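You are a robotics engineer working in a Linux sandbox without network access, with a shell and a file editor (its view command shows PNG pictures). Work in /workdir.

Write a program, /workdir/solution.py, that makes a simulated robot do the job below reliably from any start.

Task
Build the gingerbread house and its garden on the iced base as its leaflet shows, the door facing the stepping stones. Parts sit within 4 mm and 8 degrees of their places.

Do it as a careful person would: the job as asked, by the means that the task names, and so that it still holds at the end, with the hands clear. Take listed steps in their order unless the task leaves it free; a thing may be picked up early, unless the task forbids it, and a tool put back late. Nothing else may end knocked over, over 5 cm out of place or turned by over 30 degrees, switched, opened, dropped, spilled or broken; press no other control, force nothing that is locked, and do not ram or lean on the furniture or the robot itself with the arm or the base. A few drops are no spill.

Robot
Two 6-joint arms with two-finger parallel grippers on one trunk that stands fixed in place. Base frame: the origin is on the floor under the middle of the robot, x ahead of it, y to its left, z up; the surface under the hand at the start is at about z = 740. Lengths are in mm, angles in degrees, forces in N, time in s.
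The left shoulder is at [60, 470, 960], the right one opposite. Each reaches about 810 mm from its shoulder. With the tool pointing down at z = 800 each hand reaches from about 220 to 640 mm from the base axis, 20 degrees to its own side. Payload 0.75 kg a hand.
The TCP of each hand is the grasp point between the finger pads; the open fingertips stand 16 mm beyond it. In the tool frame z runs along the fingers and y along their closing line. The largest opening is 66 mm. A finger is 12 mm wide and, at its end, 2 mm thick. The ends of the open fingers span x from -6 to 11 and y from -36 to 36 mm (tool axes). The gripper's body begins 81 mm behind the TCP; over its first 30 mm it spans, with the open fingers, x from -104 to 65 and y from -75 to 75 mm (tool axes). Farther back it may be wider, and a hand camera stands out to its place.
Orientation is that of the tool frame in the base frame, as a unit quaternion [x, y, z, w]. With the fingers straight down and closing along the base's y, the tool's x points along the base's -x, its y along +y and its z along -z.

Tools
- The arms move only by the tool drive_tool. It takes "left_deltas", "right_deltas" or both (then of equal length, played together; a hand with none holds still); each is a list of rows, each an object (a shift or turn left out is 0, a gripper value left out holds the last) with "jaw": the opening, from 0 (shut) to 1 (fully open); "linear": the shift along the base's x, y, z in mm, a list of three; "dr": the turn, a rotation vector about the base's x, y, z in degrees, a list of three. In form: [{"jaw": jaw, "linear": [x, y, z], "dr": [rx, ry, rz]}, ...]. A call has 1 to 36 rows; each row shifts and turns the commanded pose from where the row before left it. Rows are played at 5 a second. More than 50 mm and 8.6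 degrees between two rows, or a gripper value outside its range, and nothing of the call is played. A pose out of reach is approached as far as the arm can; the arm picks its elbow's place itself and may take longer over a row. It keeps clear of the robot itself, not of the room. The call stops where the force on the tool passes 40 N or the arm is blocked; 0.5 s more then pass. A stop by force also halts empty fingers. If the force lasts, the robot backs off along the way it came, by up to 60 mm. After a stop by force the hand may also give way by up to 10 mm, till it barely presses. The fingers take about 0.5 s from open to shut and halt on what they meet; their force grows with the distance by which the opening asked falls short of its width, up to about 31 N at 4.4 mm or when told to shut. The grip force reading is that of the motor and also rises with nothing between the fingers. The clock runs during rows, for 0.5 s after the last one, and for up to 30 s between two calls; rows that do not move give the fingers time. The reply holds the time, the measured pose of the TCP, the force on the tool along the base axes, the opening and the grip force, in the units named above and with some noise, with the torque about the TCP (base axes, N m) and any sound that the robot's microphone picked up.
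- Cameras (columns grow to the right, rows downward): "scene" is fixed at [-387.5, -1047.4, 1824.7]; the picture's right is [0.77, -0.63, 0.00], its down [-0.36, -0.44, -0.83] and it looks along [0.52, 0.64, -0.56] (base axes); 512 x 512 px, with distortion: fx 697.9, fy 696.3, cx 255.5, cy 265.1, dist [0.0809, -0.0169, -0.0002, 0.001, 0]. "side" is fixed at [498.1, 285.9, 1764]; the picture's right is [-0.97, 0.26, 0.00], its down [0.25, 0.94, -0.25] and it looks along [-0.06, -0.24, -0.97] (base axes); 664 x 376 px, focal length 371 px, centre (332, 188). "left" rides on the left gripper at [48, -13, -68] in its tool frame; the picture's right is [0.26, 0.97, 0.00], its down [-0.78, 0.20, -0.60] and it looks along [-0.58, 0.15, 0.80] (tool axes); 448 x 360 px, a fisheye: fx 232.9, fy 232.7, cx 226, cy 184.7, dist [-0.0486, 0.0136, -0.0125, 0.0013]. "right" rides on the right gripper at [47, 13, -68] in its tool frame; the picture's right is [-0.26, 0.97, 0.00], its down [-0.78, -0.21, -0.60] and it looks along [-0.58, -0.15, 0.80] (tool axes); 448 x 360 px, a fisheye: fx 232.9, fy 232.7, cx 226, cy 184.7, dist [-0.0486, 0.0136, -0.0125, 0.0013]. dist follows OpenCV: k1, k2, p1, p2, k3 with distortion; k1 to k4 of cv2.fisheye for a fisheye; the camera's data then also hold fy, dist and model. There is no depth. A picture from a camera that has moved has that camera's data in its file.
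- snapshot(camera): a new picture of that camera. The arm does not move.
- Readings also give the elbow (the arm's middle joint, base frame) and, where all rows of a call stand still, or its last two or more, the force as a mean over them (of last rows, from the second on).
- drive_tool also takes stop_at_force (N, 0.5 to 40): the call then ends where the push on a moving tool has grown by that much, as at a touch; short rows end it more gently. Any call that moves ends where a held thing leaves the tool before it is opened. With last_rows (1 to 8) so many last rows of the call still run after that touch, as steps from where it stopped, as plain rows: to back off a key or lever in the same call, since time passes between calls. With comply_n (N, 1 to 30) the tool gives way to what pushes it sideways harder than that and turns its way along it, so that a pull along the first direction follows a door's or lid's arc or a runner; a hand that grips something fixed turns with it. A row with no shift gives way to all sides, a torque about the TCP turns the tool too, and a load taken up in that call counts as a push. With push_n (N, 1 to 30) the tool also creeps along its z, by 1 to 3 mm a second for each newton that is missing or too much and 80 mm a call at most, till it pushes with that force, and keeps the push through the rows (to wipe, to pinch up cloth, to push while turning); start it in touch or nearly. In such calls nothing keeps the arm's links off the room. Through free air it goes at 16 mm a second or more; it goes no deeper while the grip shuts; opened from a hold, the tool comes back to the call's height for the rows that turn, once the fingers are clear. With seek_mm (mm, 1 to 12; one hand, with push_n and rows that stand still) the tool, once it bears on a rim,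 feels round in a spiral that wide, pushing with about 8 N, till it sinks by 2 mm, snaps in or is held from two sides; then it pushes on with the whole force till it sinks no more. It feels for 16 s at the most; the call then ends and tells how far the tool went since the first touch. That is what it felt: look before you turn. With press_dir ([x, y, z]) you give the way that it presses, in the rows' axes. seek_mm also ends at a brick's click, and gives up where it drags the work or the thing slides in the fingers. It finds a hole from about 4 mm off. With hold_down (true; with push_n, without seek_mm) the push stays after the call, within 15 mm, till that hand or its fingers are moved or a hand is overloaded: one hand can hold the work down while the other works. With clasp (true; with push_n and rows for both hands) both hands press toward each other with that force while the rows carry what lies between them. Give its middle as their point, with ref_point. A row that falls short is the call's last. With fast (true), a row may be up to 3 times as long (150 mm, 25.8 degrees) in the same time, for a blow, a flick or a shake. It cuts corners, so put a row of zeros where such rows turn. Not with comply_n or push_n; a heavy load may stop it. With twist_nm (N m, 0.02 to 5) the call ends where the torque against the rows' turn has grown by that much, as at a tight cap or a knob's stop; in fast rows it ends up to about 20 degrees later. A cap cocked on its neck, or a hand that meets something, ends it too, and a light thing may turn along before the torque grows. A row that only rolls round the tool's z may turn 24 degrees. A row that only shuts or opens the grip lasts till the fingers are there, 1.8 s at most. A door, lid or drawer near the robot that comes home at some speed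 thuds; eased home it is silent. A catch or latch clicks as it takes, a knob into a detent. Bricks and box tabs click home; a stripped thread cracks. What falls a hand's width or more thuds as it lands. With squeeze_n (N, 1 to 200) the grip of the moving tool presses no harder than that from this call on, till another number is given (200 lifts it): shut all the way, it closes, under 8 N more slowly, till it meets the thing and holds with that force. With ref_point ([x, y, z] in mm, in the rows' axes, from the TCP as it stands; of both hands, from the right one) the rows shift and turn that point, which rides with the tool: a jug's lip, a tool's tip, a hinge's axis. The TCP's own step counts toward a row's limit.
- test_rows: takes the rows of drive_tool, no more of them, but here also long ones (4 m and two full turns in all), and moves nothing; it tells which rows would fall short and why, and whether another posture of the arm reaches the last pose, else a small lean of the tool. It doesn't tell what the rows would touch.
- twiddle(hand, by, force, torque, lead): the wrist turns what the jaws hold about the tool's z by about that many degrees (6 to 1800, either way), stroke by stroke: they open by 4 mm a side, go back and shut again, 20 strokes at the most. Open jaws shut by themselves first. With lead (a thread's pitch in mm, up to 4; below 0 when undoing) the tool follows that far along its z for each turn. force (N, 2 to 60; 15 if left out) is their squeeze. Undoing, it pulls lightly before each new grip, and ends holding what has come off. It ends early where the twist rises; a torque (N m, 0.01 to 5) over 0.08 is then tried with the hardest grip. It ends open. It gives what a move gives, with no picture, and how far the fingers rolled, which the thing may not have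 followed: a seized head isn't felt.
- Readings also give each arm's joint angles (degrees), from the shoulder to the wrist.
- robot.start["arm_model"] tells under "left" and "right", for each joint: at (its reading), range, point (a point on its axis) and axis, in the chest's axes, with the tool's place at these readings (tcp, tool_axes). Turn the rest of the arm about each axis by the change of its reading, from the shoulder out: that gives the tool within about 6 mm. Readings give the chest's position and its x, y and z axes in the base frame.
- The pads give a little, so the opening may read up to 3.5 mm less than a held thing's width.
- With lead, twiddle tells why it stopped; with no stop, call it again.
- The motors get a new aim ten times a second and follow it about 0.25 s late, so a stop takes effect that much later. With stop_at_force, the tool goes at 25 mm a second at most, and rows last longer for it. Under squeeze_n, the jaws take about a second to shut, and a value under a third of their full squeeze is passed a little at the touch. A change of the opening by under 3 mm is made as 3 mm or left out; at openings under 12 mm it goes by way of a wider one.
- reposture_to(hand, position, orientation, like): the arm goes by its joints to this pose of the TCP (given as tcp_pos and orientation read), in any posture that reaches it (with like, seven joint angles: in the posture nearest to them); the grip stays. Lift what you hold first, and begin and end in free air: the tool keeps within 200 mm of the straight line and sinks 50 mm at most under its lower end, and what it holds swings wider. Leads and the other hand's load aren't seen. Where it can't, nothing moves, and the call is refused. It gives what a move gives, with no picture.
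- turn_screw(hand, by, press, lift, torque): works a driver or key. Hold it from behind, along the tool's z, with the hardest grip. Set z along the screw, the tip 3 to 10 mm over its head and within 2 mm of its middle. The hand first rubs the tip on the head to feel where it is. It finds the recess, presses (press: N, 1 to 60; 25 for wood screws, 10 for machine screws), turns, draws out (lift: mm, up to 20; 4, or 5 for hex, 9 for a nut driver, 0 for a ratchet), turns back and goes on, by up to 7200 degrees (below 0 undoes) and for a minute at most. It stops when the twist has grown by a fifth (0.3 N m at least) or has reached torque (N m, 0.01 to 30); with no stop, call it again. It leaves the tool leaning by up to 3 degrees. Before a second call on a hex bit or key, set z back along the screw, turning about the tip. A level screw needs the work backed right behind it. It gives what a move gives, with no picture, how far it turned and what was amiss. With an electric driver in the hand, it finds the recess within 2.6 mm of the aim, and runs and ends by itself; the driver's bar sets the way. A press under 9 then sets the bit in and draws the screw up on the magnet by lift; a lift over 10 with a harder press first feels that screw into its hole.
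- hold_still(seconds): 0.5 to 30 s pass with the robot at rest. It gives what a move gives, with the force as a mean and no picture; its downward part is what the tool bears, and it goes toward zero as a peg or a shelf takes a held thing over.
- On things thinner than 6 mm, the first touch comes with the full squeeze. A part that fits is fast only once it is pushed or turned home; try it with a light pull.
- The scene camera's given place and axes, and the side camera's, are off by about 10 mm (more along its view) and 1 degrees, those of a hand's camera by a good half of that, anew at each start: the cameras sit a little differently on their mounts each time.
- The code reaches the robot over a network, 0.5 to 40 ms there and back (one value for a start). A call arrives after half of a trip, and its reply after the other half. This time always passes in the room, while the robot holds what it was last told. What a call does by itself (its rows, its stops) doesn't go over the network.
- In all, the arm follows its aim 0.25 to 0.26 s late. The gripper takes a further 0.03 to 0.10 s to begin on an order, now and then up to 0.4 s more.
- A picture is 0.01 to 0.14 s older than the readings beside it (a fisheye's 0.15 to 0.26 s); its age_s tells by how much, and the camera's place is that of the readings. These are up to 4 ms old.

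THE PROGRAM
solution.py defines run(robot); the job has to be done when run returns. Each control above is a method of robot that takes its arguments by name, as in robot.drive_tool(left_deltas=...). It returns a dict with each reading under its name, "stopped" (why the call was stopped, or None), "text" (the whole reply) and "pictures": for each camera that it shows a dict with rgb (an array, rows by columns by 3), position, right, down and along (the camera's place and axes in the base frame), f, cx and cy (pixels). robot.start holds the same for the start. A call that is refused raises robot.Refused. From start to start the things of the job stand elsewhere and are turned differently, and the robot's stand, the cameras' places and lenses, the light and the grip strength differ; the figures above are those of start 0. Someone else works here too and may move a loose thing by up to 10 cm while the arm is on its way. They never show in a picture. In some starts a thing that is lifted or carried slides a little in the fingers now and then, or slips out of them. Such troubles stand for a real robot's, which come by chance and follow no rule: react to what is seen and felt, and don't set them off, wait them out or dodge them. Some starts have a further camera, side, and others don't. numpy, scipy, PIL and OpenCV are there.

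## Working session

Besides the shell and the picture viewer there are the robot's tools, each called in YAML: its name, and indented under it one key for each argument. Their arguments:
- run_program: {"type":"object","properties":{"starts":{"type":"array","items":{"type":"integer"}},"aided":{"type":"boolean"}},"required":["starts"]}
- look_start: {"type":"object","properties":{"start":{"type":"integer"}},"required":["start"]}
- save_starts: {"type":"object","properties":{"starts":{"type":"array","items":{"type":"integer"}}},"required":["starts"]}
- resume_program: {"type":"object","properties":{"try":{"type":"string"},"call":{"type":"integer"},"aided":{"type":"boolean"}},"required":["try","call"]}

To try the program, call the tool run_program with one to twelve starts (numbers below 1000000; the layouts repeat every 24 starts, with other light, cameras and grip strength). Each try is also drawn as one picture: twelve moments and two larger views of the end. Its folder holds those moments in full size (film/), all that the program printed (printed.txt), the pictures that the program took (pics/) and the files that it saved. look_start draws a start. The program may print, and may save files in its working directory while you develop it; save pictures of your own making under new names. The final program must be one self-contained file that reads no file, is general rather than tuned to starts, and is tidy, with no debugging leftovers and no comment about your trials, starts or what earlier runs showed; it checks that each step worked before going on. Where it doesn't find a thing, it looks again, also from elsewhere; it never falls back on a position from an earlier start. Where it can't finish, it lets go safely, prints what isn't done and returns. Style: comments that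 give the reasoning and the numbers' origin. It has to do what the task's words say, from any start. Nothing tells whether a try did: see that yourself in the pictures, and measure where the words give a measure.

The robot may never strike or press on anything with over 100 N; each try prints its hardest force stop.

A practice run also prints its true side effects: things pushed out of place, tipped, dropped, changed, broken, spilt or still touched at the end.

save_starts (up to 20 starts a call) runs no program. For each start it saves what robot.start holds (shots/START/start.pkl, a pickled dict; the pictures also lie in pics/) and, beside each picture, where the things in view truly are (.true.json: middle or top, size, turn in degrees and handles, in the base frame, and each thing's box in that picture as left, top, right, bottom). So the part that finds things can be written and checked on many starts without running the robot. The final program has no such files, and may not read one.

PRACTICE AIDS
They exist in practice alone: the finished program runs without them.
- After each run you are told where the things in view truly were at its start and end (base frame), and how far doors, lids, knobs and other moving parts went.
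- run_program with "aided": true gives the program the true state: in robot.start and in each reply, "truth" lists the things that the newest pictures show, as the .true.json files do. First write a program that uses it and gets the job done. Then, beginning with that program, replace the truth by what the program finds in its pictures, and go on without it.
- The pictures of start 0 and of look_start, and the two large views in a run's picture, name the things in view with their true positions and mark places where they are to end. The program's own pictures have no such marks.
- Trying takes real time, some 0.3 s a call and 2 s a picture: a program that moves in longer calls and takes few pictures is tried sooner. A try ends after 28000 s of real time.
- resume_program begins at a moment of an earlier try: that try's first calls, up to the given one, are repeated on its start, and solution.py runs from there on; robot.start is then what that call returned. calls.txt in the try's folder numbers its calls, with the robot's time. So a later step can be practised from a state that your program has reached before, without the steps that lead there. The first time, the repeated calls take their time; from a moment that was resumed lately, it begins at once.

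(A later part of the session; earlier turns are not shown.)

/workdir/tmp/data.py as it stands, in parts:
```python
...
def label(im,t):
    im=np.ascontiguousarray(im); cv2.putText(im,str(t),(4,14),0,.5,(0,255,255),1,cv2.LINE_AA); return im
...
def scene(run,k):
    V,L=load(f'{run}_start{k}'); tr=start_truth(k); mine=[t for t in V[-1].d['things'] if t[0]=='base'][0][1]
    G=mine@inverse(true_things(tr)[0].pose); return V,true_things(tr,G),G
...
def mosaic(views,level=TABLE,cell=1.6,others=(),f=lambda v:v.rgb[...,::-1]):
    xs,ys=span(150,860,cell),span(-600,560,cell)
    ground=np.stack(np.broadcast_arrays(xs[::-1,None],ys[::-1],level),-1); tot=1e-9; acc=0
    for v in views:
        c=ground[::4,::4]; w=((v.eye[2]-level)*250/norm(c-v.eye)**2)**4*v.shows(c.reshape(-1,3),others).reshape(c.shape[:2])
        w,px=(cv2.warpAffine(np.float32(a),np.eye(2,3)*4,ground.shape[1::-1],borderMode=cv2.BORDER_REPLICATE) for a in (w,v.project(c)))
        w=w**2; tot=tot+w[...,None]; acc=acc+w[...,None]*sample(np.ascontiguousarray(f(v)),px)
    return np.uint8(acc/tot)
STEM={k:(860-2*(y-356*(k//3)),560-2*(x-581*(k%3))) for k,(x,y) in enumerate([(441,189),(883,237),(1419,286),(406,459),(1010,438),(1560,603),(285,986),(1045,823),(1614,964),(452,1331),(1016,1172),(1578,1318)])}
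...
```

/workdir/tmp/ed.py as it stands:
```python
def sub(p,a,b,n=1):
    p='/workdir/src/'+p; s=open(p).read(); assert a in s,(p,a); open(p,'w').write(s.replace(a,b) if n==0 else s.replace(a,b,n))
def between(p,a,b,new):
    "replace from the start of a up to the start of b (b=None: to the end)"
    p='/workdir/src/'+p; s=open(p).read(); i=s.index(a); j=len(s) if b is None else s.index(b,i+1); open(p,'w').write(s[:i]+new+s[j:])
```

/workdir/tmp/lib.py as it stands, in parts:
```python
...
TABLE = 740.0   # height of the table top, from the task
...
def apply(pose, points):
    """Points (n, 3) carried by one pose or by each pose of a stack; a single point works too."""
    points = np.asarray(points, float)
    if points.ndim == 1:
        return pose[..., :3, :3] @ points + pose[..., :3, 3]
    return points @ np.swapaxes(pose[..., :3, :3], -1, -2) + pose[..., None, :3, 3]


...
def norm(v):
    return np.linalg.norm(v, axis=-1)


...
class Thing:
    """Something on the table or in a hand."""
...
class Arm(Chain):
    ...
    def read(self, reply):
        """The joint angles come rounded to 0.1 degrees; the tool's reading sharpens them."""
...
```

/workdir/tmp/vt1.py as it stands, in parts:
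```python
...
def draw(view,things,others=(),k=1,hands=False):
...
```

run_program:
  starts: [12,13,14,15,16,17,18,19,20,21,22,23]

```text
start 12: the program ran to its end; ended at 163 s after 94 calls; force stops 0; side effects: none; picture: runs/021_start12/film.png
truly, at the start (base frame, mm): iced base middle [566.0, 28.0, 749.0], turned -84.0 degrees; side wall middle [584.0, 294.0, 775.0], turned -89.0 degrees; footed tree half middle [501.0, 338.0, 779.0], turned -89.0 degrees; pointed tree half middle [503.0, 248.0, 782.0], turned -89.0 degrees; side wall middle [625.0, 295.0, 775.0], turned -89.0 degrees; footed tree half middle [543.0, 248.0, 779.0], turned -89.0 degrees; pointed tree half middle [542.0, 338.0, 782.0], turned -89.0 degrees; door gable middle [707.0, 296.0, 791.0], turned -89.0 degrees; window gable middle [666.0, 296.0, 791.0], turned -89.0 degrees; chocolate fence middle [459.0, 358.0, 764.0], turned -89.0 degrees; chocolate fence middle [461.0, 292.0, 764.0], turned -89.0 degrees; chocolate fence middle [462.0, 226.0, 764.0], turned -89.0 degrees; lollipop middle [259.0, -157.0, 747.0], turned 78.0 degrees; roof panel middle [596.0, -199.0, 755.0], turned 3.0 degrees; lollipop middle [391.0, 135.0, 747.0], turned -65.0 degrees; roof panel middle [706.0, -201.0, 755.0], turned -5.0 degrees
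truly, at the end (base frame, mm): iced base middle [566.0, 28.0, 749.0], turned -84.0 degrees; side wall middle [584.0, 294.0, 775.0], turned -89.0 degrees; footed tree half middle [501.0, 338.0, 779.0], turned -89.0 degrees; pointed tree half middle [503.0, 248.0, 782.0], turned -89.0 degrees; side wall middle [625.0, 295.0, 775.0], turned -89.0 degrees; footed tree half middle [543.0, 248.0, 779.0], turned -89.0 degrees; pointed tree half middle [542.0, 338.0, 782.0], turned -89.0 degrees; door gable middle [707.0, 296.0, 791.0], turned -89.0 degrees; window gable middle [666.0, 296.0, 791.0], turned -89.0 degrees; chocolate fence middle [459.0, 358.0, 764.0], turned -89.0 degrees; chocolate fence middle [461.0, 292.0, 764.0], turned -89.0 degrees; chocolate fence middle [462.0, 226.0, 764.0], turned -89.0 degrees; lollipop middle [259.0, -157.0, 747.0], turned 78.0 degrees; roof panel middle [596.0, -199.0, 755.0], turned 3.0 degrees; lollipop middle [391.0, 135.0, 747.0], turned -65.0 degrees; roof panel middle [706.0, -201.0, 755.0], turned -5.0 degrees

start 13: the program ran to its end; ended at 155 s after 94 calls; force stops 0; side effects: none; picture: runs/021_start13/film.png
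truly, at the start (base frame, mm): iced base middle [527.0, -49.0, 749.0], turned -179.0 degrees; side wall middle [532.0, 215.0, 775.0], turned -103.0 degrees; footed tree half middle [462.0, 277.0, 779.0], turned -103.0 degrees; pointed tree half middle [442.0, 189.0, 782.0], turned -103.0 degrees; side wall middle [572.0, 206.0, 775.0], turned -103.0 degrees; footed tree half middle [482.0, 180.0, 779.0], turned -103.0 degrees; pointed tree half middle [502.0, 268.0, 782.0], turned -103.0 degrees; door gable middle [652.0, 187.0, 791.0], turned -103.0 degrees; window gable middle [612.0, 196.0, 791.0], turned -103.0 degrees; chocolate fence middle [427.0, 306.0, 764.0], turned -103.0 degrees; chocolate fence middle [412.0, 242.0, 764.0], turned -103.0 degrees; chocolate fence middle [397.0, 177.0, 764.0], turned -103.0 degrees; lollipop middle [307.0, -306.0, 747.0], turned 15.0 degrees; roof panel middle [545.0, -286.0, 755.0], turned -16.0 degrees; lollipop middle [348.0, -72.0, 747.0], turned -28.0 degrees; roof panel middle [661.0, -316.0, 755.0], turned 4.0 degrees
truly, at the end (base frame, mm): iced base middle [527.0, -49.0, 749.0], turned -179.0 degrees; side wall middle [532.0, 215.0, 775.0], turned -103.0 degrees; footed tree half middle [462.0, 277.0, 779.0], turned -103.0 degrees; pointed tree half middle [442.0, 189.0, 782.0], turned -103.0 degrees; side wall middle [572.0, 206.0, 775.0], turned -103.0 degrees; footed tree half middle [482.0, 180.0, 779.0], turned -103.0 degrees; pointed tree half middle [502.0, 268.0, 782.0], turned -103.0 degrees; door gable middle [652.0, 187.0, 791.0], turned -103.0 degrees; window gable middle [612.0, 196.0, 791.0], turned -103.0 degrees; chocolate fence middle [427.0, 306.0, 764.0], turned -103.0 degrees; chocolate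 fence middle [412.0, 242.0, 764.0], turned -103.0 degrees; chocolate fence middle [397.0, 177.0, 764.0], turned -103.0 degrees; lollipop middle [307.0, -306.0, 747.0], turned 15.0 degrees; roof panel middle [545.0, -286.0, 755.0], turned -16.0 degrees; lollipop middle [348.0, -72.0, 747.0], turned -28.0 degrees; roof panel middle [661.0, -316.0, 755.0], turned 4.0 degrees

start 14: the program ran to its end; ended at 150 s after 94 calls; force stops 0; side effects: none; picture: runs/021_start14/film.png
truly, at the start (base frame, mm): iced base middle [538.0, 37.0, 749.0], turned -93.0 degrees; side wall middle [492.0, 326.0, 775.0], turned -77.0 degrees; footed tree half middle [402.0, 351.0, 779.0], turned -77.0 degrees; pointed tree half middle [423.0, 263.0, 782.0], turned -77.0 degrees; side wall middle [532.0, 335.0, 775.0], turned -77.0 degrees; footed tree half middle [463.0, 272.0, 779.0], turned -77.0 degrees; pointed tree half middle [442.0, 360.0, 782.0], turned -77.0 degrees; door gable middle [612.0, 354.0, 791.0], turned -77.0 degrees; window gable middle [572.0, 345.0, 791.0], turned -77.0 degrees; chocolate fence middle [358.0, 361.0, 764.0], turned -77.0 degrees; chocolate fence middle [373.0, 297.0, 764.0], turned -77.0 degrees; chocolate fence middle [388.0, 233.0, 764.0], turned -77.0 degrees; lollipop middle [369.0, -248.0, 747.0], turned 159.0 degrees; roof panel middle [251.0, -91.0, 755.0], turned -173.0 degrees; lollipop middle [545.0, -181.0, 747.0], turned 95.0 degrees; roof panel middle [683.0, -274.0, 755.0], turned -152.0 degrees
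truly, at the end (base frame, mm): iced base middle [538.0, 37.0, 749.0], turned -93.0 degrees; side wall middle [492.0, 326.0, 775.0], turned -77.0 degrees; footed tree half middle [402.0, 351.0, 779.0], turned -77.0 degrees; pointed tree half middle [423.0, 263.0, 782.0], turned -77.0 degrees; side wall middle [532.0, 335.0, 775.0], turned -77.0 degrees; footed tree half middle [463.0, 272.0, 779.0], turned -77.0 degrees; pointed tree half middle [442.0, 360.0, 782.0], turned -77.0 degrees; door gable middle [612.0, 354.0, 791.0], turned -77.0 degrees; window gable middle [572.0, 345.0, 791.0], turned -77.0 degrees; chocolate fence middle [358.0, 361.0, 764.0], turned -77.0 degrees; chocolate fence middle [373.0, 297.0, 764.0], turned -77.0 degrees; chocolate fence middle [388.0, 233.0, 764.0], turned -77.0 degrees; lollipop middle [369.0, -248.0, 747.0], turned 159.0 degrees; roof panel middle [251.0, -91.0, 755.0], turned -173.0 degrees; lollipop middle [545.0, -181.0, 747.0], turned 95.0 degrees; roof panel middle [683.0, -274.0, 755.0], turned -152.0 degrees

start 15: the program ran to its end; ended at 151 s after 97 calls; force stops 0; side effects: none; picture: runs/021_start15/film.png
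truly, at the start (base frame, mm): iced base middle [531.0, -86.0, 749.0], turned 175.0 degrees; side wall middle [478.0, 223.0, 775.0], turned -84.0 degrees; footed tree half middle [392.0, 259.0, 779.0], turned -84.0 degrees; pointed tree half middle [401.0, 170.0, 782.0], turned -84.0 degrees; side wall middle [519.0, 227.0, 775.0], turned -84.0 degrees; footed tree half middle [442.0, 174.0, 779.0], turned -84.0 degrees; pointed tree half middle [433.0, 264.0, 782.0], turned -84.0 degrees; door gable middle [600.0, 236.0, 791.0], turned -84.0 degrees; window gable middle [560.0, 232.0, 791.0], turned -84.0 degrees; chocolate fence middle [349.0, 276.0, 764.0], turned -84.0 degrees; chocolate fence middle [356.0, 210.0, 764.0], turned -84.0 degrees; chocolate fence middle [363.0, 145.0, 764.0], turned -84.0 degrees; lollipop middle [292.0, -256.0, 747.0], turned 82.0 degrees; roof panel middle [589.0, -319.0, 755.0], turned 106.0 degrees; lollipop middle [215.0, -337.0, 747.0], turned 152.0 degrees; roof panel middle [758.0, -368.0, 755.0], turned 167.0 degrees
truly, at the end (base frame, mm): iced base middle [531.0, -86.0, 749.0], turned 175.0 degrees; side wall middle [478.0, 223.0, 775.0], turned -84.0 degrees; footed tree half middle [392.0, 259.0, 779.0], turned -84.0 degrees; pointed tree half middle [401.0, 170.0, 782.0], turned -84.0 degrees; side wall middle [519.0, 227.0, 775.0], turned -84.0 degrees; footed tree half middle [442.0, 174.0, 779.0], turned -84.0 degrees; pointed tree half middle [433.0, 264.0, 782.0], turned -84.0 degrees; door gable middle [600.0, 236.0, 791.0], turned -84.0 degrees; window gable middle [560.0, 232.0, 791.0], turned -84.0 degrees; chocolate fence middle [349.0, 276.0, 764.0], turned -84.0 degrees; chocolate fence middle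 [356.0, 210.0, 764.0], turned -84.0 degrees; chocolate fence middle [363.0, 145.0, 764.0], turned -84.0 degrees; lollipop middle [292.0, -256.0, 747.0], turned 82.0 degrees; roof panel middle [589.0, -319.0, 755.0], turned 106.0 degrees; lollipop middle [215.0, -337.0, 747.0], turned 152.0 degrees; roof panel middle [758.0, -368.0, 755.0], turned 167.0 degrees

start 16: the program ran to its end; ended at 11 s after 7 calls; force stops 0; side effects: none; picture: runs/021_start16/film.png
truly, at the start (base frame, mm): iced base middle [632.0, -109.0, 749.0], turned -96.0 degrees; side wall middle [566.0, 185.0, 775.0], turned -86.0 degrees; footed tree half middle [482.0, 224.0, 779.0], turned -86.0 degrees; pointed tree half middle [487.0, 135.0, 782.0], turned -86.0 degrees; side wall middle [607.0, 187.0, 775.0], turned -86.0 degrees; footed tree half middle [528.0, 137.0, 779.0], turned -86.0 degrees; pointed tree half middle [523.0, 227.0, 782.0], turned -86.0 degrees; door gable middle [689.0, 192.0, 791.0], turned -86.0 degrees; window gable middle [648.0, 190.0, 791.0], turned -86.0 degrees; chocolate fence middle [439.0, 243.0, 764.0], turned -86.0 degrees; chocolate fence middle [444.0, 177.0, 764.0], turned -86.0 degrees; chocolate fence middle [448.0, 111.0, 764.0], turned -86.0 degrees; lollipop middle [308.0, -168.0, 747.0], turned -97.0 degrees; roof panel middle [610.0, -433.0, 755.0], turned 89.0 degrees; lollipop middle [425.0, -163.0, 747.0], turned 28.0 degrees; roof panel middle [770.0, -415.0, 755.0], turned 165.0 degrees
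truly, at the end (base frame, mm): iced base middle [632.0, -109.0, 749.0], turned -96.0 degrees; side wall middle [566.0, 185.0, 775.0], turned -86.0 degrees; footed tree half middle [482.0, 224.0, 779.0], turned -86.0 degrees; pointed tree half middle [487.0, 135.0, 782.0], turned -86.0 degrees; side wall middle [607.0, 187.0, 775.0], turned -86.0 degrees; footed tree half middle [528.0, 137.0, 779.0], turned -86.0 degrees; pointed tree half middle [523.0, 227.0, 782.0], turned -86.0 degrees; door gable middle [689.0, 192.0, 791.0], turned -86.0 degrees; window gable middle [648.0, 190.0, 791.0], turned -86.0 degrees; chocolate fence middle [439.0, 243.0, 764.0], turned -86.0 degrees; chocolate fence middle [444.0, 177.0, 764.0], turned -86.0 degrees; chocolate fence middle [448.0, 111.0, 764.0], turned -86.0 degrees; lollipop middle [308.0, -168.0, 747.0], turned -97.0 degrees; roof panel middle [610.0, -433.0, 755.0], turned 89.0 degrees; lollipop middle [425.0, -163.0, 747.0], turned 28.0 degrees; roof panel middle [770.0, -415.0, 755.0], turned 165.0 degrees

start 17: the program ran to its end; ended at 147 s after 93 calls; force stops 0; side effects: none; picture: runs/021_start17/film.png
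truly, at the start (base frame, mm): iced base middle [537.0, 42.0, 749.0], turned -89.0 degrees; side wall middle [507.0, 317.0, 775.0], turned -88.0 degrees; footed tree half middle [423.0, 358.0, 779.0], turned -88.0 degrees; pointed tree half middle [427.0, 268.0, 782.0], turned -88.0 degrees; side wall middle [548.0, 318.0, 775.0], turned -88.0 degrees; footed tree half middle [468.0, 270.0, 779.0], turned -88.0 degrees; pointed tree half middle [464.0, 360.0, 782.0], turned -88.0 degrees; door gable middle [630.0, 322.0, 791.0], turned -88.0 degrees; window gable middle [589.0, 320.0, 791.0], turned -88.0 degrees; chocolate fence middle [382.0, 377.0, 764.0], turned -88.0 degrees; chocolate fence middle [384.0, 311.0, 764.0], turned -88.0 degrees; chocolate fence middle [387.0, 245.0, 764.0], turned -88.0 degrees; lollipop middle [345.0, -9.0, 747.0], turned 55.0 degrees; roof panel middle [549.0, -207.0, 755.0], turned 18.0 degrees; lollipop middle [674.0, -70.0, 747.0], turned 19.0 degrees; roof panel middle [658.0, -200.0, 755.0], turned 0.0 degrees
truly, at the end (base frame, mm): iced base middle [537.0, 42.0, 749.0], turned -89.0 degrees; side wall middle [507.0, 317.0, 775.0], turned -88.0 degrees; footed tree half middle [423.0, 358.0, 779.0], turned -88.0 degrees; pointed tree half middle [427.0, 268.0, 782.0], turned -88.0 degrees; side wall middle [548.0, 318.0, 775.0], turned -88.0 degrees; footed tree half middle [468.0, 270.0, 779.0], turned -88.0 degrees; pointed tree half middle [464.0, 360.0, 782.0], turned -88.0 degrees; door gable middle [630.0, 322.0, 791.0], turned -88.0 degrees; window gable middle [589.0, 320.0, 791.0], turned -88.0 degrees; chocolate fence middle [382.0, 377.0, 764.0], turned -88.0 degrees; chocolate fence middle [384.0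, 311.0, 764.0], turned -88.0 degrees; chocolate fence middle [387.0, 245.0, 764.0], turned -88.0 degrees; lollipop middle [345.0, -9.0, 747.0], turned 55.0 degrees; roof panel middle [549.0, -207.0, 755.0], turned 18.0 degrees; lollipop middle [674.0, -70.0, 747.0], turned 19.0 degrees; roof panel middle [658.0, -200.0, 755.0], turned 0.0 degrees

start 18: the program ran to its end; ended at 172 s after 91 calls; force stops 0; side effects: none; picture: runs/021_start18/film.png
truly, at the start (base frame, mm): iced base middle [535.0, -165.0, 749.0], turned -90.0 degrees; side wall middle [517.0, 110.0, 775.0], turned -88.0 degrees; footed tree half middle [433.0, 152.0, 779.0], turned -88.0 degrees; pointed tree half middle [437.0, 62.0, 782.0], turned -88.0 degrees; side wall middle [558.0, 112.0, 775.0], turned -88.0 degrees; footed tree half middle [478.0, 64.0, 779.0], turned -88.0 degrees; pointed tree half middle [474.0, 153.0, 782.0], turned -88.0 degrees; door gable middle [640.0, 116.0, 791.0], turned -88.0 degrees; window gable middle [599.0, 114.0, 791.0], turned -88.0 degrees; chocolate fence middle [391.0, 171.0, 764.0], turned -88.0 degrees; chocolate fence middle [394.0, 105.0, 764.0], turned -88.0 degrees; chocolate fence middle [397.0, 39.0, 764.0], turned -88.0 degrees; lollipop middle [666.0, -254.0, 748.0], turned 133.0 degrees; roof panel middle [319.0, -243.0, 755.0], turned -55.0 degrees; lollipop middle [362.0, -71.0, 747.0], turned 159.0 degrees; roof panel middle [586.0, -468.0, 755.0], turned 51.0 degrees
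truly, at the end (base frame, mm): iced base middle [535.0, -165.0, 749.0], turned -90.0 degrees; side wall middle [517.0, 110.0, 775.0], turned -88.0 degrees; footed tree half middle [433.0, 152.0, 779.0], turned -88.0 degrees; pointed tree half middle [437.0, 62.0, 782.0], turned -88.0 degrees; side wall middle [558.0, 112.0, 775.0], turned -88.0 degrees; footed tree half middle [478.0, 64.0, 779.0], turned -88.0 degrees; pointed tree half middle [474.0, 153.0, 782.0], turned -88.0 degrees; door gable middle [640.0, 116.0, 791.0], turned -88.0 degrees; window gable middle [599.0, 114.0, 791.0], turned -88.0 degrees; chocolate fence middle [391.0, 171.0, 764.0], turned -88.0 degrees; chocolate fence middle [394.0, 105.0, 764.0], turned -88.0 degrees; chocolate fence middle [397.0, 39.0, 764.0], turned -88.0 degrees; lollipop middle [666.0, -254.0, 748.0], turned 133.0 degrees; roof panel middle [319.0, -243.0, 755.0], turned -55.0 degrees; lollipop middle [362.0, -71.0, 747.0], turned 159.0 degrees; roof panel middle [586.0, -468.0, 755.0], turned 51.0 degrees

start 19: the program ran to its end; ended at 159 s after 97 calls; force stops 0; side effects: none; picture: runs/021_start19/film.png
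truly, at the start (base frame, mm): iced base middle [536.0, -48.0, 749.0], turned -90.0 degrees; side wall middle [497.0, 226.0, 775.0], turned -88.0 degrees; footed tree half middle [413.0, 269.0, 779.0], turned -88.0 degrees; pointed tree half middle [416.0, 179.0, 782.0], turned -88.0 degrees; side wall middle [538.0, 227.0, 775.0], turned -88.0 degrees; footed tree half middle [457.0, 180.0, 779.0], turned -88.0 degrees; pointed tree half middle [454.0, 270.0, 782.0], turned -88.0 degrees; door gable middle [620.0, 230.0, 791.0], turned -88.0 degrees; window gable middle [579.0, 228.0, 791.0], turned -88.0 degrees; chocolate fence middle [372.0, 289.0, 764.0], turned -88.0 degrees; chocolate fence middle [374.0, 223.0, 764.0], turned -88.0 degrees; chocolate fence middle [375.0, 157.0, 764.0], turned -88.0 degrees; lollipop middle [339.0, -2.0, 747.0], turned 7.0 degrees; roof panel middle [217.0, -300.0, 755.0], turned 176.0 degrees; lollipop middle [392.0, -105.0, 747.0], turned -109.0 degrees; roof panel middle [764.0, -339.0, 755.0], turned -47.0 degrees
truly, at the end (base frame, mm): iced base middle [536.0, -48.0, 749.0], turned -90.0 degrees; side wall middle [497.0, 226.0, 775.0], turned -88.0 degrees; footed tree half middle [413.0, 269.0, 779.0], turned -88.0 degrees; pointed tree half middle [416.0, 179.0, 782.0], turned -88.0 degrees; side wall middle [538.0, 227.0, 775.0], turned -88.0 degrees; footed tree half middle [457.0, 180.0, 779.0], turned -88.0 degrees; pointed tree half middle [454.0, 270.0, 782.0], turned -88.0 degrees; door gable middle [620.0, 230.0, 791.0], turned -88.0 degrees; window gable middle [579.0, 228.0, 791.0], turned -88.0 degrees; chocolate fence middle [372.0, 289.0, 764.0], turned -88.0 degrees; chocolate fence middle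 [374.0, 223.0, 764.0], turned -88.0 degrees; chocolate fence middle [375.0, 157.0, 764.0], turned -88.0 degrees; lollipop middle [339.0, -2.0, 747.0], turned 7.0 degrees; roof panel middle [217.0, -300.0, 755.0], turned 176.0 degrees; lollipop middle [392.0, -105.0, 747.0], turned -109.0 degrees; roof panel middle [764.0, -339.0, 755.0], turned -47.0 degrees

start 20: the program ran to its end; ended at 147 s after 94 calls; force stops 0; side effects: none; picture: runs/021_start20/film.png
truly, at the start (base frame, mm): iced base middle [538.0, -41.0, 749.0], turned -3.0 degrees; side wall middle [509.0, 231.0, 775.0], turned -87.0 degrees; footed tree half middle [424.0, 272.0, 779.0], turned -87.0 degrees; pointed tree half middle [429.0, 182.0, 782.0], turned -87.0 degrees; side wall middle [550.0, 233.0, 775.0], turned -87.0 degrees; footed tree half middle [470.0, 184.0, 779.0], turned -87.0 degrees; pointed tree half middle [465.0, 274.0, 782.0], turned -87.0 degrees; door gable middle [631.0, 238.0, 791.0], turned -87.0 degrees; window gable middle [591.0, 236.0, 791.0], turned -87.0 degrees; chocolate fence middle [382.0, 290.0, 764.0], turned -87.0 degrees; chocolate fence middle [386.0, 225.0, 764.0], turned -87.0 degrees; chocolate fence middle [389.0, 159.0, 764.0], turned -87.0 degrees; lollipop middle [445.0, -438.0, 747.0], turned -68.0 degrees; roof panel middle [528.0, -313.0, 755.0], turned -9.0 degrees; lollipop middle [482.0, -183.0, 747.0], turned 65.0 degrees; roof panel middle [638.0, -279.0, 755.0], turned -7.0 degrees
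truly, at the end (base frame, mm): iced base middle [538.0, -41.0, 749.0], turned -3.0 degrees; side wall middle [509.0, 231.0, 775.0], turned -87.0 degrees; footed tree half middle [424.0, 272.0, 779.0], turned -87.0 degrees; pointed tree half middle [429.0, 182.0, 782.0], turned -87.0 degrees; side wall middle [550.0, 233.0, 775.0], turned -87.0 degrees; footed tree half middle [470.0, 184.0, 779.0], turned -87.0 degrees; pointed tree half middle [465.0, 274.0, 782.0], turned -87.0 degrees; door gable middle [631.0, 238.0, 791.0], turned -87.0 degrees; window gable middle [591.0, 236.0, 791.0], turned -87.0 degrees; chocolate fence middle [382.0, 290.0, 764.0], turned -87.0 degrees; chocolate fence middle [386.0, 225.0, 764.0], turned -87.0 degrees; chocolate fence middle [389.0, 159.0, 764.0], turned -87.0 degrees; lollipop middle [445.0, -438.0, 747.0], turned -68.0 degrees; roof panel middle [528.0, -313.0, 755.0], turned -9.0 degrees; lollipop middle [482.0, -183.0, 747.0], turned 65.0 degrees; roof panel middle [638.0, -279.0, 755.0], turned -7.0 degrees

start 21: the program ran to its end; ended at 181 s after 104 calls; force stops 0; side effects: none; picture: runs/021_start21/film.png
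truly, at the start (base frame, mm): iced base middle [538.0, 41.0, 749.0], turned -88.0 degrees; side wall middle [524.0, 330.0, 775.0], turned -101.0 degrees; footed tree half middle [452.0, 390.0, 779.0], turned -101.0 degrees; pointed tree half middle [435.0, 302.0, 782.0], turned -101.0 degrees; side wall middle [564.0, 322.0, 775.0], turned -101.0 degrees; footed tree half middle [475.0, 294.0, 779.0], turned -101.0 degrees; pointed tree half middle [493.0, 382.0, 782.0], turned -101.0 degrees; door gable middle [645.0, 306.0, 791.0], turned -101.0 degrees; window gable middle [605.0, 314.0, 791.0], turned -101.0 degrees; chocolate fence middle [416.0, 418.0, 764.0], turned -101.0 degrees; chocolate fence middle [403.0, 354.0, 764.0], turned -101.0 degrees; chocolate fence middle [391.0, 289.0, 764.0], turned -101.0 degrees; lollipop middle [592.0, -307.0, 747.0], turned -123.0 degrees; roof panel middle [586.0, -182.0, 755.0], turned -1.0 degrees; lollipop middle [385.0, -70.0, 747.0], turned -176.0 degrees; roof panel middle [711.0, -262.0, 755.0], turned -153.0 degrees
truly, at the end (base frame, mm): iced base middle [538.0, 41.0, 749.0], turned -88.0 degrees; side wall middle [524.0, 330.0, 775.0], turned -101.0 degrees; footed tree half middle [452.0, 390.0, 779.0], turned -101.0 degrees; pointed tree half middle [435.0, 302.0, 782.0], turned -101.0 degrees; side wall middle [564.0, 322.0, 775.0], turned -101.0 degrees; footed tree half middle [475.0, 294.0, 779.0], turned -101.0 degrees; pointed tree half middle [493.0, 382.0, 782.0], turned -101.0 degrees; door gable middle [645.0, 306.0, 791.0], turned -101.0 degrees; window gable middle [605.0, 314.0, 791.0], turned -101.0 degrees; chocolate fence middle [416.0, 418.0, 764.0], turned -101.0 degrees; chocolate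 fence middle [403.0, 354.0, 764.0], turned -101.0 degrees; chocolate fence middle [391.0, 289.0, 764.0], turned -101.0 degrees; lollipop middle [592.0, -307.0, 747.0], turned -123.0 degrees; roof panel middle [586.0, -182.0, 755.0], turned -1.0 degrees; lollipop middle [385.0, -70.0, 747.0], turned -176.0 degrees; roof panel middle [711.0, -262.0, 755.0], turned -153.0 degrees

start 22: the program ran to its end; ended at 153 s after 91 calls; force stops 0; side effects: none; picture: runs/021_start22/film.png
truly, at the start (base frame, mm): iced base middle [539.0, 89.0, 749.0], turned -86.0 degrees; side wall middle [510.0, 388.0, 775.0], turned -84.0 degrees; footed tree half middle [424.0, 423.0, 779.0], turned -84.0 degrees; pointed tree half middle [434.0, 334.0, 782.0], turned -84.0 degrees; side wall middle [551.0, 392.0, 775.0], turned -84.0 degrees; footed tree half middle [474.0, 339.0, 779.0], turned -84.0 degrees; pointed tree half middle [464.0, 428.0, 782.0], turned -84.0 degrees; door gable middle [632.0, 402.0, 791.0], turned -84.0 degrees; window gable middle [592.0, 397.0, 791.0], turned -84.0 degrees; chocolate fence middle [380.0, 440.0, 764.0], turned -84.0 degrees; chocolate fence middle [388.0, 374.0, 764.0], turned -84.0 degrees; chocolate fence middle [395.0, 308.0, 764.0], turned -84.0 degrees; lollipop middle [351.0, 58.0, 747.0], turned 127.0 degrees; roof panel middle [569.0, -147.0, 755.0], turned 8.0 degrees; lollipop middle [344.0, -17.0, 747.0], turned -28.0 degrees; roof panel middle [749.0, -218.0, 755.0], turned 23.0 degrees
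truly, at the end (base frame, mm): iced base middle [539.0, 89.0, 749.0], turned -86.0 degrees; side wall middle [510.0, 388.0, 775.0], turned -84.0 degrees; footed tree half middle [424.0, 423.0, 779.0], turned -84.0 degrees; pointed tree half middle [434.0, 334.0, 782.0], turned -84.0 degrees; side wall middle [551.0, 392.0, 775.0], turned -84.0 degrees; footed tree half middle [474.0, 339.0, 779.0], turned -84.0 degrees; pointed tree half middle [464.0, 428.0, 782.0], turned -84.0 degrees; door gable middle [632.0, 402.0, 791.0], turned -84.0 degrees; window gable middle [592.0, 397.0, 791.0], turned -84.0 degrees; chocolate fence middle [380.0, 440.0, 764.0], turned -84.0 degrees; chocolate fence middle [388.0, 374.0, 764.0], turned -84.0 degrees; chocolate fence middle [395.0, 308.0, 764.0], turned -84.0 degrees; lollipop middle [351.0, 58.0, 747.0], turned 127.0 degrees; roof panel middle [569.0, -147.0, 755.0], turned 8.0 degrees; lollipop middle [344.0, -17.0, 747.0], turned -28.0 degrees; roof panel middle [749.0, -218.0, 755.0], turned 23.0 degrees

start 23: the program ran to its end; ended at 156 s after 96 calls; force stops 0; side effects: none; picture: runs/021_start23/film.png
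truly, at the start (base frame, mm): iced base middle [563.0, -21.0, 749.0], turned -92.0 degrees; side wall middle [494.0, 272.0, 775.0], turned -89.0 degrees; footed tree half middle [412.0, 316.0, 779.0], turned -89.0 degrees; pointed tree half middle [413.0, 226.0, 782.0], turned -89.0 degrees; side wall middle [535.0, 273.0, 775.0], turned -89.0 degrees; footed tree half middle [454.0, 227.0, 779.0], turned -89.0 degrees; pointed tree half middle [453.0, 317.0, 782.0], turned -89.0 degrees; door gable middle [617.0, 274.0, 791.0], turned -89.0 degrees; window gable middle [576.0, 274.0, 791.0], turned -89.0 degrees; chocolate fence middle [370.0, 336.0, 764.0], turned -89.0 degrees; chocolate fence middle [371.0, 270.0, 764.0], turned -89.0 degrees; chocolate fence middle [373.0, 204.0, 764.0], turned -89.0 degrees; lollipop middle [341.0, -261.0, 747.0], turned 160.0 degrees; roof panel middle [313.0, -36.0, 755.0], turned 11.0 degrees; lollipop middle [404.0, 59.0, 747.0], turned 170.0 degrees; roof panel middle [661.0, -279.0, 755.0], turned -13.0 degrees
truly, at the end (base frame, mm): iced base middle [563.0, -21.0, 749.0], turned -92.0 degrees; side wall middle [494.0, 272.0, 775.0], turned -89.0 degrees; footed tree half middle [412.0, 316.0, 779.0], turned -89.0 degrees; pointed tree half middle [413.0, 226.0, 782.0], turned -89.0 degrees; side wall middle [535.0, 273.0, 775.0], turned -89.0 degrees; footed tree half middle [454.0, 227.0, 779.0], turned -89.0 degrees; pointed tree half middle [453.0, 317.0, 782.0], turned -89.0 degrees; door gable middle [617.0, 274.0, 791.0], turned -89.0 degrees; window gable middle [576.0, 274.0, 791.0], turned -89.0 degrees; chocolate fence middle [370.0, 336.0, 764.0], turned -89.0 degrees; chocolate fence middle [371.0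, 270.0, 764.0], turned -89.0 degrees; chocolate fence middle [373.0, 204.0, 764.0], turned -89.0 degrees; lollipop middle [341.0, -261.0, 747.0], turned 160.0 degrees; roof panel middle [313.0, -36.0, 755.0], turned 11.0 degrees; lollipop middle [404.0, 59.0, 747.0], turned 170.0 degrees; roof panel middle [661.0, -279.0, 755.0], turned -13.0 degrees
```

```bash
cd /workdir/tmp
tail -8 ../runs/021_start16/note.txt; cat > ev.py <<'EOF'
from data import *
import sys
run=sys.argv[1]
for k in map(int,sys.argv[2:]):
    try: V,T,G=scene(run,k)
    except Exception as e: print(k,'-'); continue
    th=[Thing(a,b) for a,b,_,_ in V[-1].d['things']]; out=''; D=[]
    for t in th:
        d=min([(norm(u.centre-t.centre),i) for i,u in enumerate(T) if t.kind==u.kind],default=(0,0))
        if d[0]>8: out+=' OFF %s %d'%(t.kind,d[0])
        elif t.kind=='roof': D.append((t.centre-T[d[1]].centre)[2])
    N=open(f'../runs/{run}_start{k}/note.txt').read().split('\n')
    c=[l.split('confirm ')[1].split() for l in N if 'confirm' in l]
    print(k,len(th),out,np.array(D),' '.join(x[0][:4]+':'+x[-1][-2:] for x in c),[l[-20:] for l in N if 'MISS' in l or 'Trouble' in l])
EOF
python3 ev.py 021 $(seq 12 23)
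```

```text
    ~~~~~~~~~~~^^^
  File "solution.py", line 1180, in calibrate
    view = self.look(spot, [arm], (215, 260) if fit else (300, 340), unlike)
  File "solution.py", line 1080, in look
    raise Trouble('no place to look from')
<run_path>.Trouble: no place to look from

[   9   11   1] end; waited 8 cpu 1 calls 7
12 22  OFF roof 13 OFF fence 907 [2.05] roof:77 roof:46 cand:86 loll:83 loll:87 cap:49 stem:61 ['0  28] MISSING fence']
13 22  [3.24 1.79] roof:84 roof:93 cand:79 loll:87 loll:91 cap:94 stem:.6 []
14 22  [1.37 2.91] roof:87 roof:89 cand:.9 loll:85 loll:84 cap:94 stem:59 []
15 22  OFF fence 27 [ 1.42 -0.48] roof:.9 roof:.9 cand:88 loll:86 loll:81 cap:96 fenc:57 stem:72 []
16 -
17 22  [1.05 0.98] roof:93 roof:92 cand:92 loll:87 loll:81 cap:.9 stem:58 []
18 22  [2.18 3.7 ] roof:93 roof:92 loll:94 loll:75 stem:56 [' MISSING candy stick', '158  26] MISSING cap']
19 22  OFF fence 848 [2.04 1.5 ] roof:76 roof:74 cand:78 loll:82 loll:82 cap:87 fenc:ne stem:67 ['1  29] MISSING fence']
20 22  [2.13 1.54] roof:95 roof:93 cand:88 loll:91 loll:89 cap:87 stem:61 []
21 22  OFF roof 959 [1.15] roof:.8 cand:76 loll:88 loll:84 cap:53 stem:ne stem:ne stem:ne stem:ne stem:ne ['22  23] MISSING roof', '80  32] MISSING stem']
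22 22  [-0.13  1.15] roof:95 roof:77 loll:86 loll:86 cap:54 stem:71 [' MISSING candy stick']
23 22  OFF fence 856 [ 1.19 -0.97] roof:93 roof:84 cand:.8 loll:89 loll:84 cap:87 fenc:ne stem:72 ['8  29] MISSING fence']
```

```bash
cd /workdir/tmp; cat > d7.py <<'EOF'
from data import *
ims=[]
for k in (12,18,21,22):
    V,T,G=scene('021',k); th=[Thing(a,b) for a,b,_,_ in V[-1].d['things']]
    W=V[8:]; im=mosaic(W,TABLE+16,2.0)
    for t in th:
        c=apply(t.pose,np.array([(1,1,0),(1,-1,0),(-1,-1,0),(-1,1,0)])*t.size+t.middle)
        cv2.polylines(im,[np.int32(np.c_[(560-c[:,1])/2,(860-c[:,0])/2])],True,(255,0,0))
    ims.append(label(im,k))
tile(ims,2,'b.png')
ims=[]
for k in (12,19,23):
    V,T,G=scene('021',k); th=[Thing(a,b) for a,b,_,_ in V[-1].d['things']]
    ims+=[draw(v,[t for t in T if t.kind=='fence'],th[2:3])[:250] for v in V[18:22]]
tile(ims,4)
a,b=cv2.imread('a.png'),cv2.imread('b.png'); cv2.imwrite('a.png',np.vstack([a,np.pad(b,((0,0),(0,a.shape[1]-b.shape[1]),(0,0)))]))
EOF
python3 d7.py
```

```text
(no output)
```

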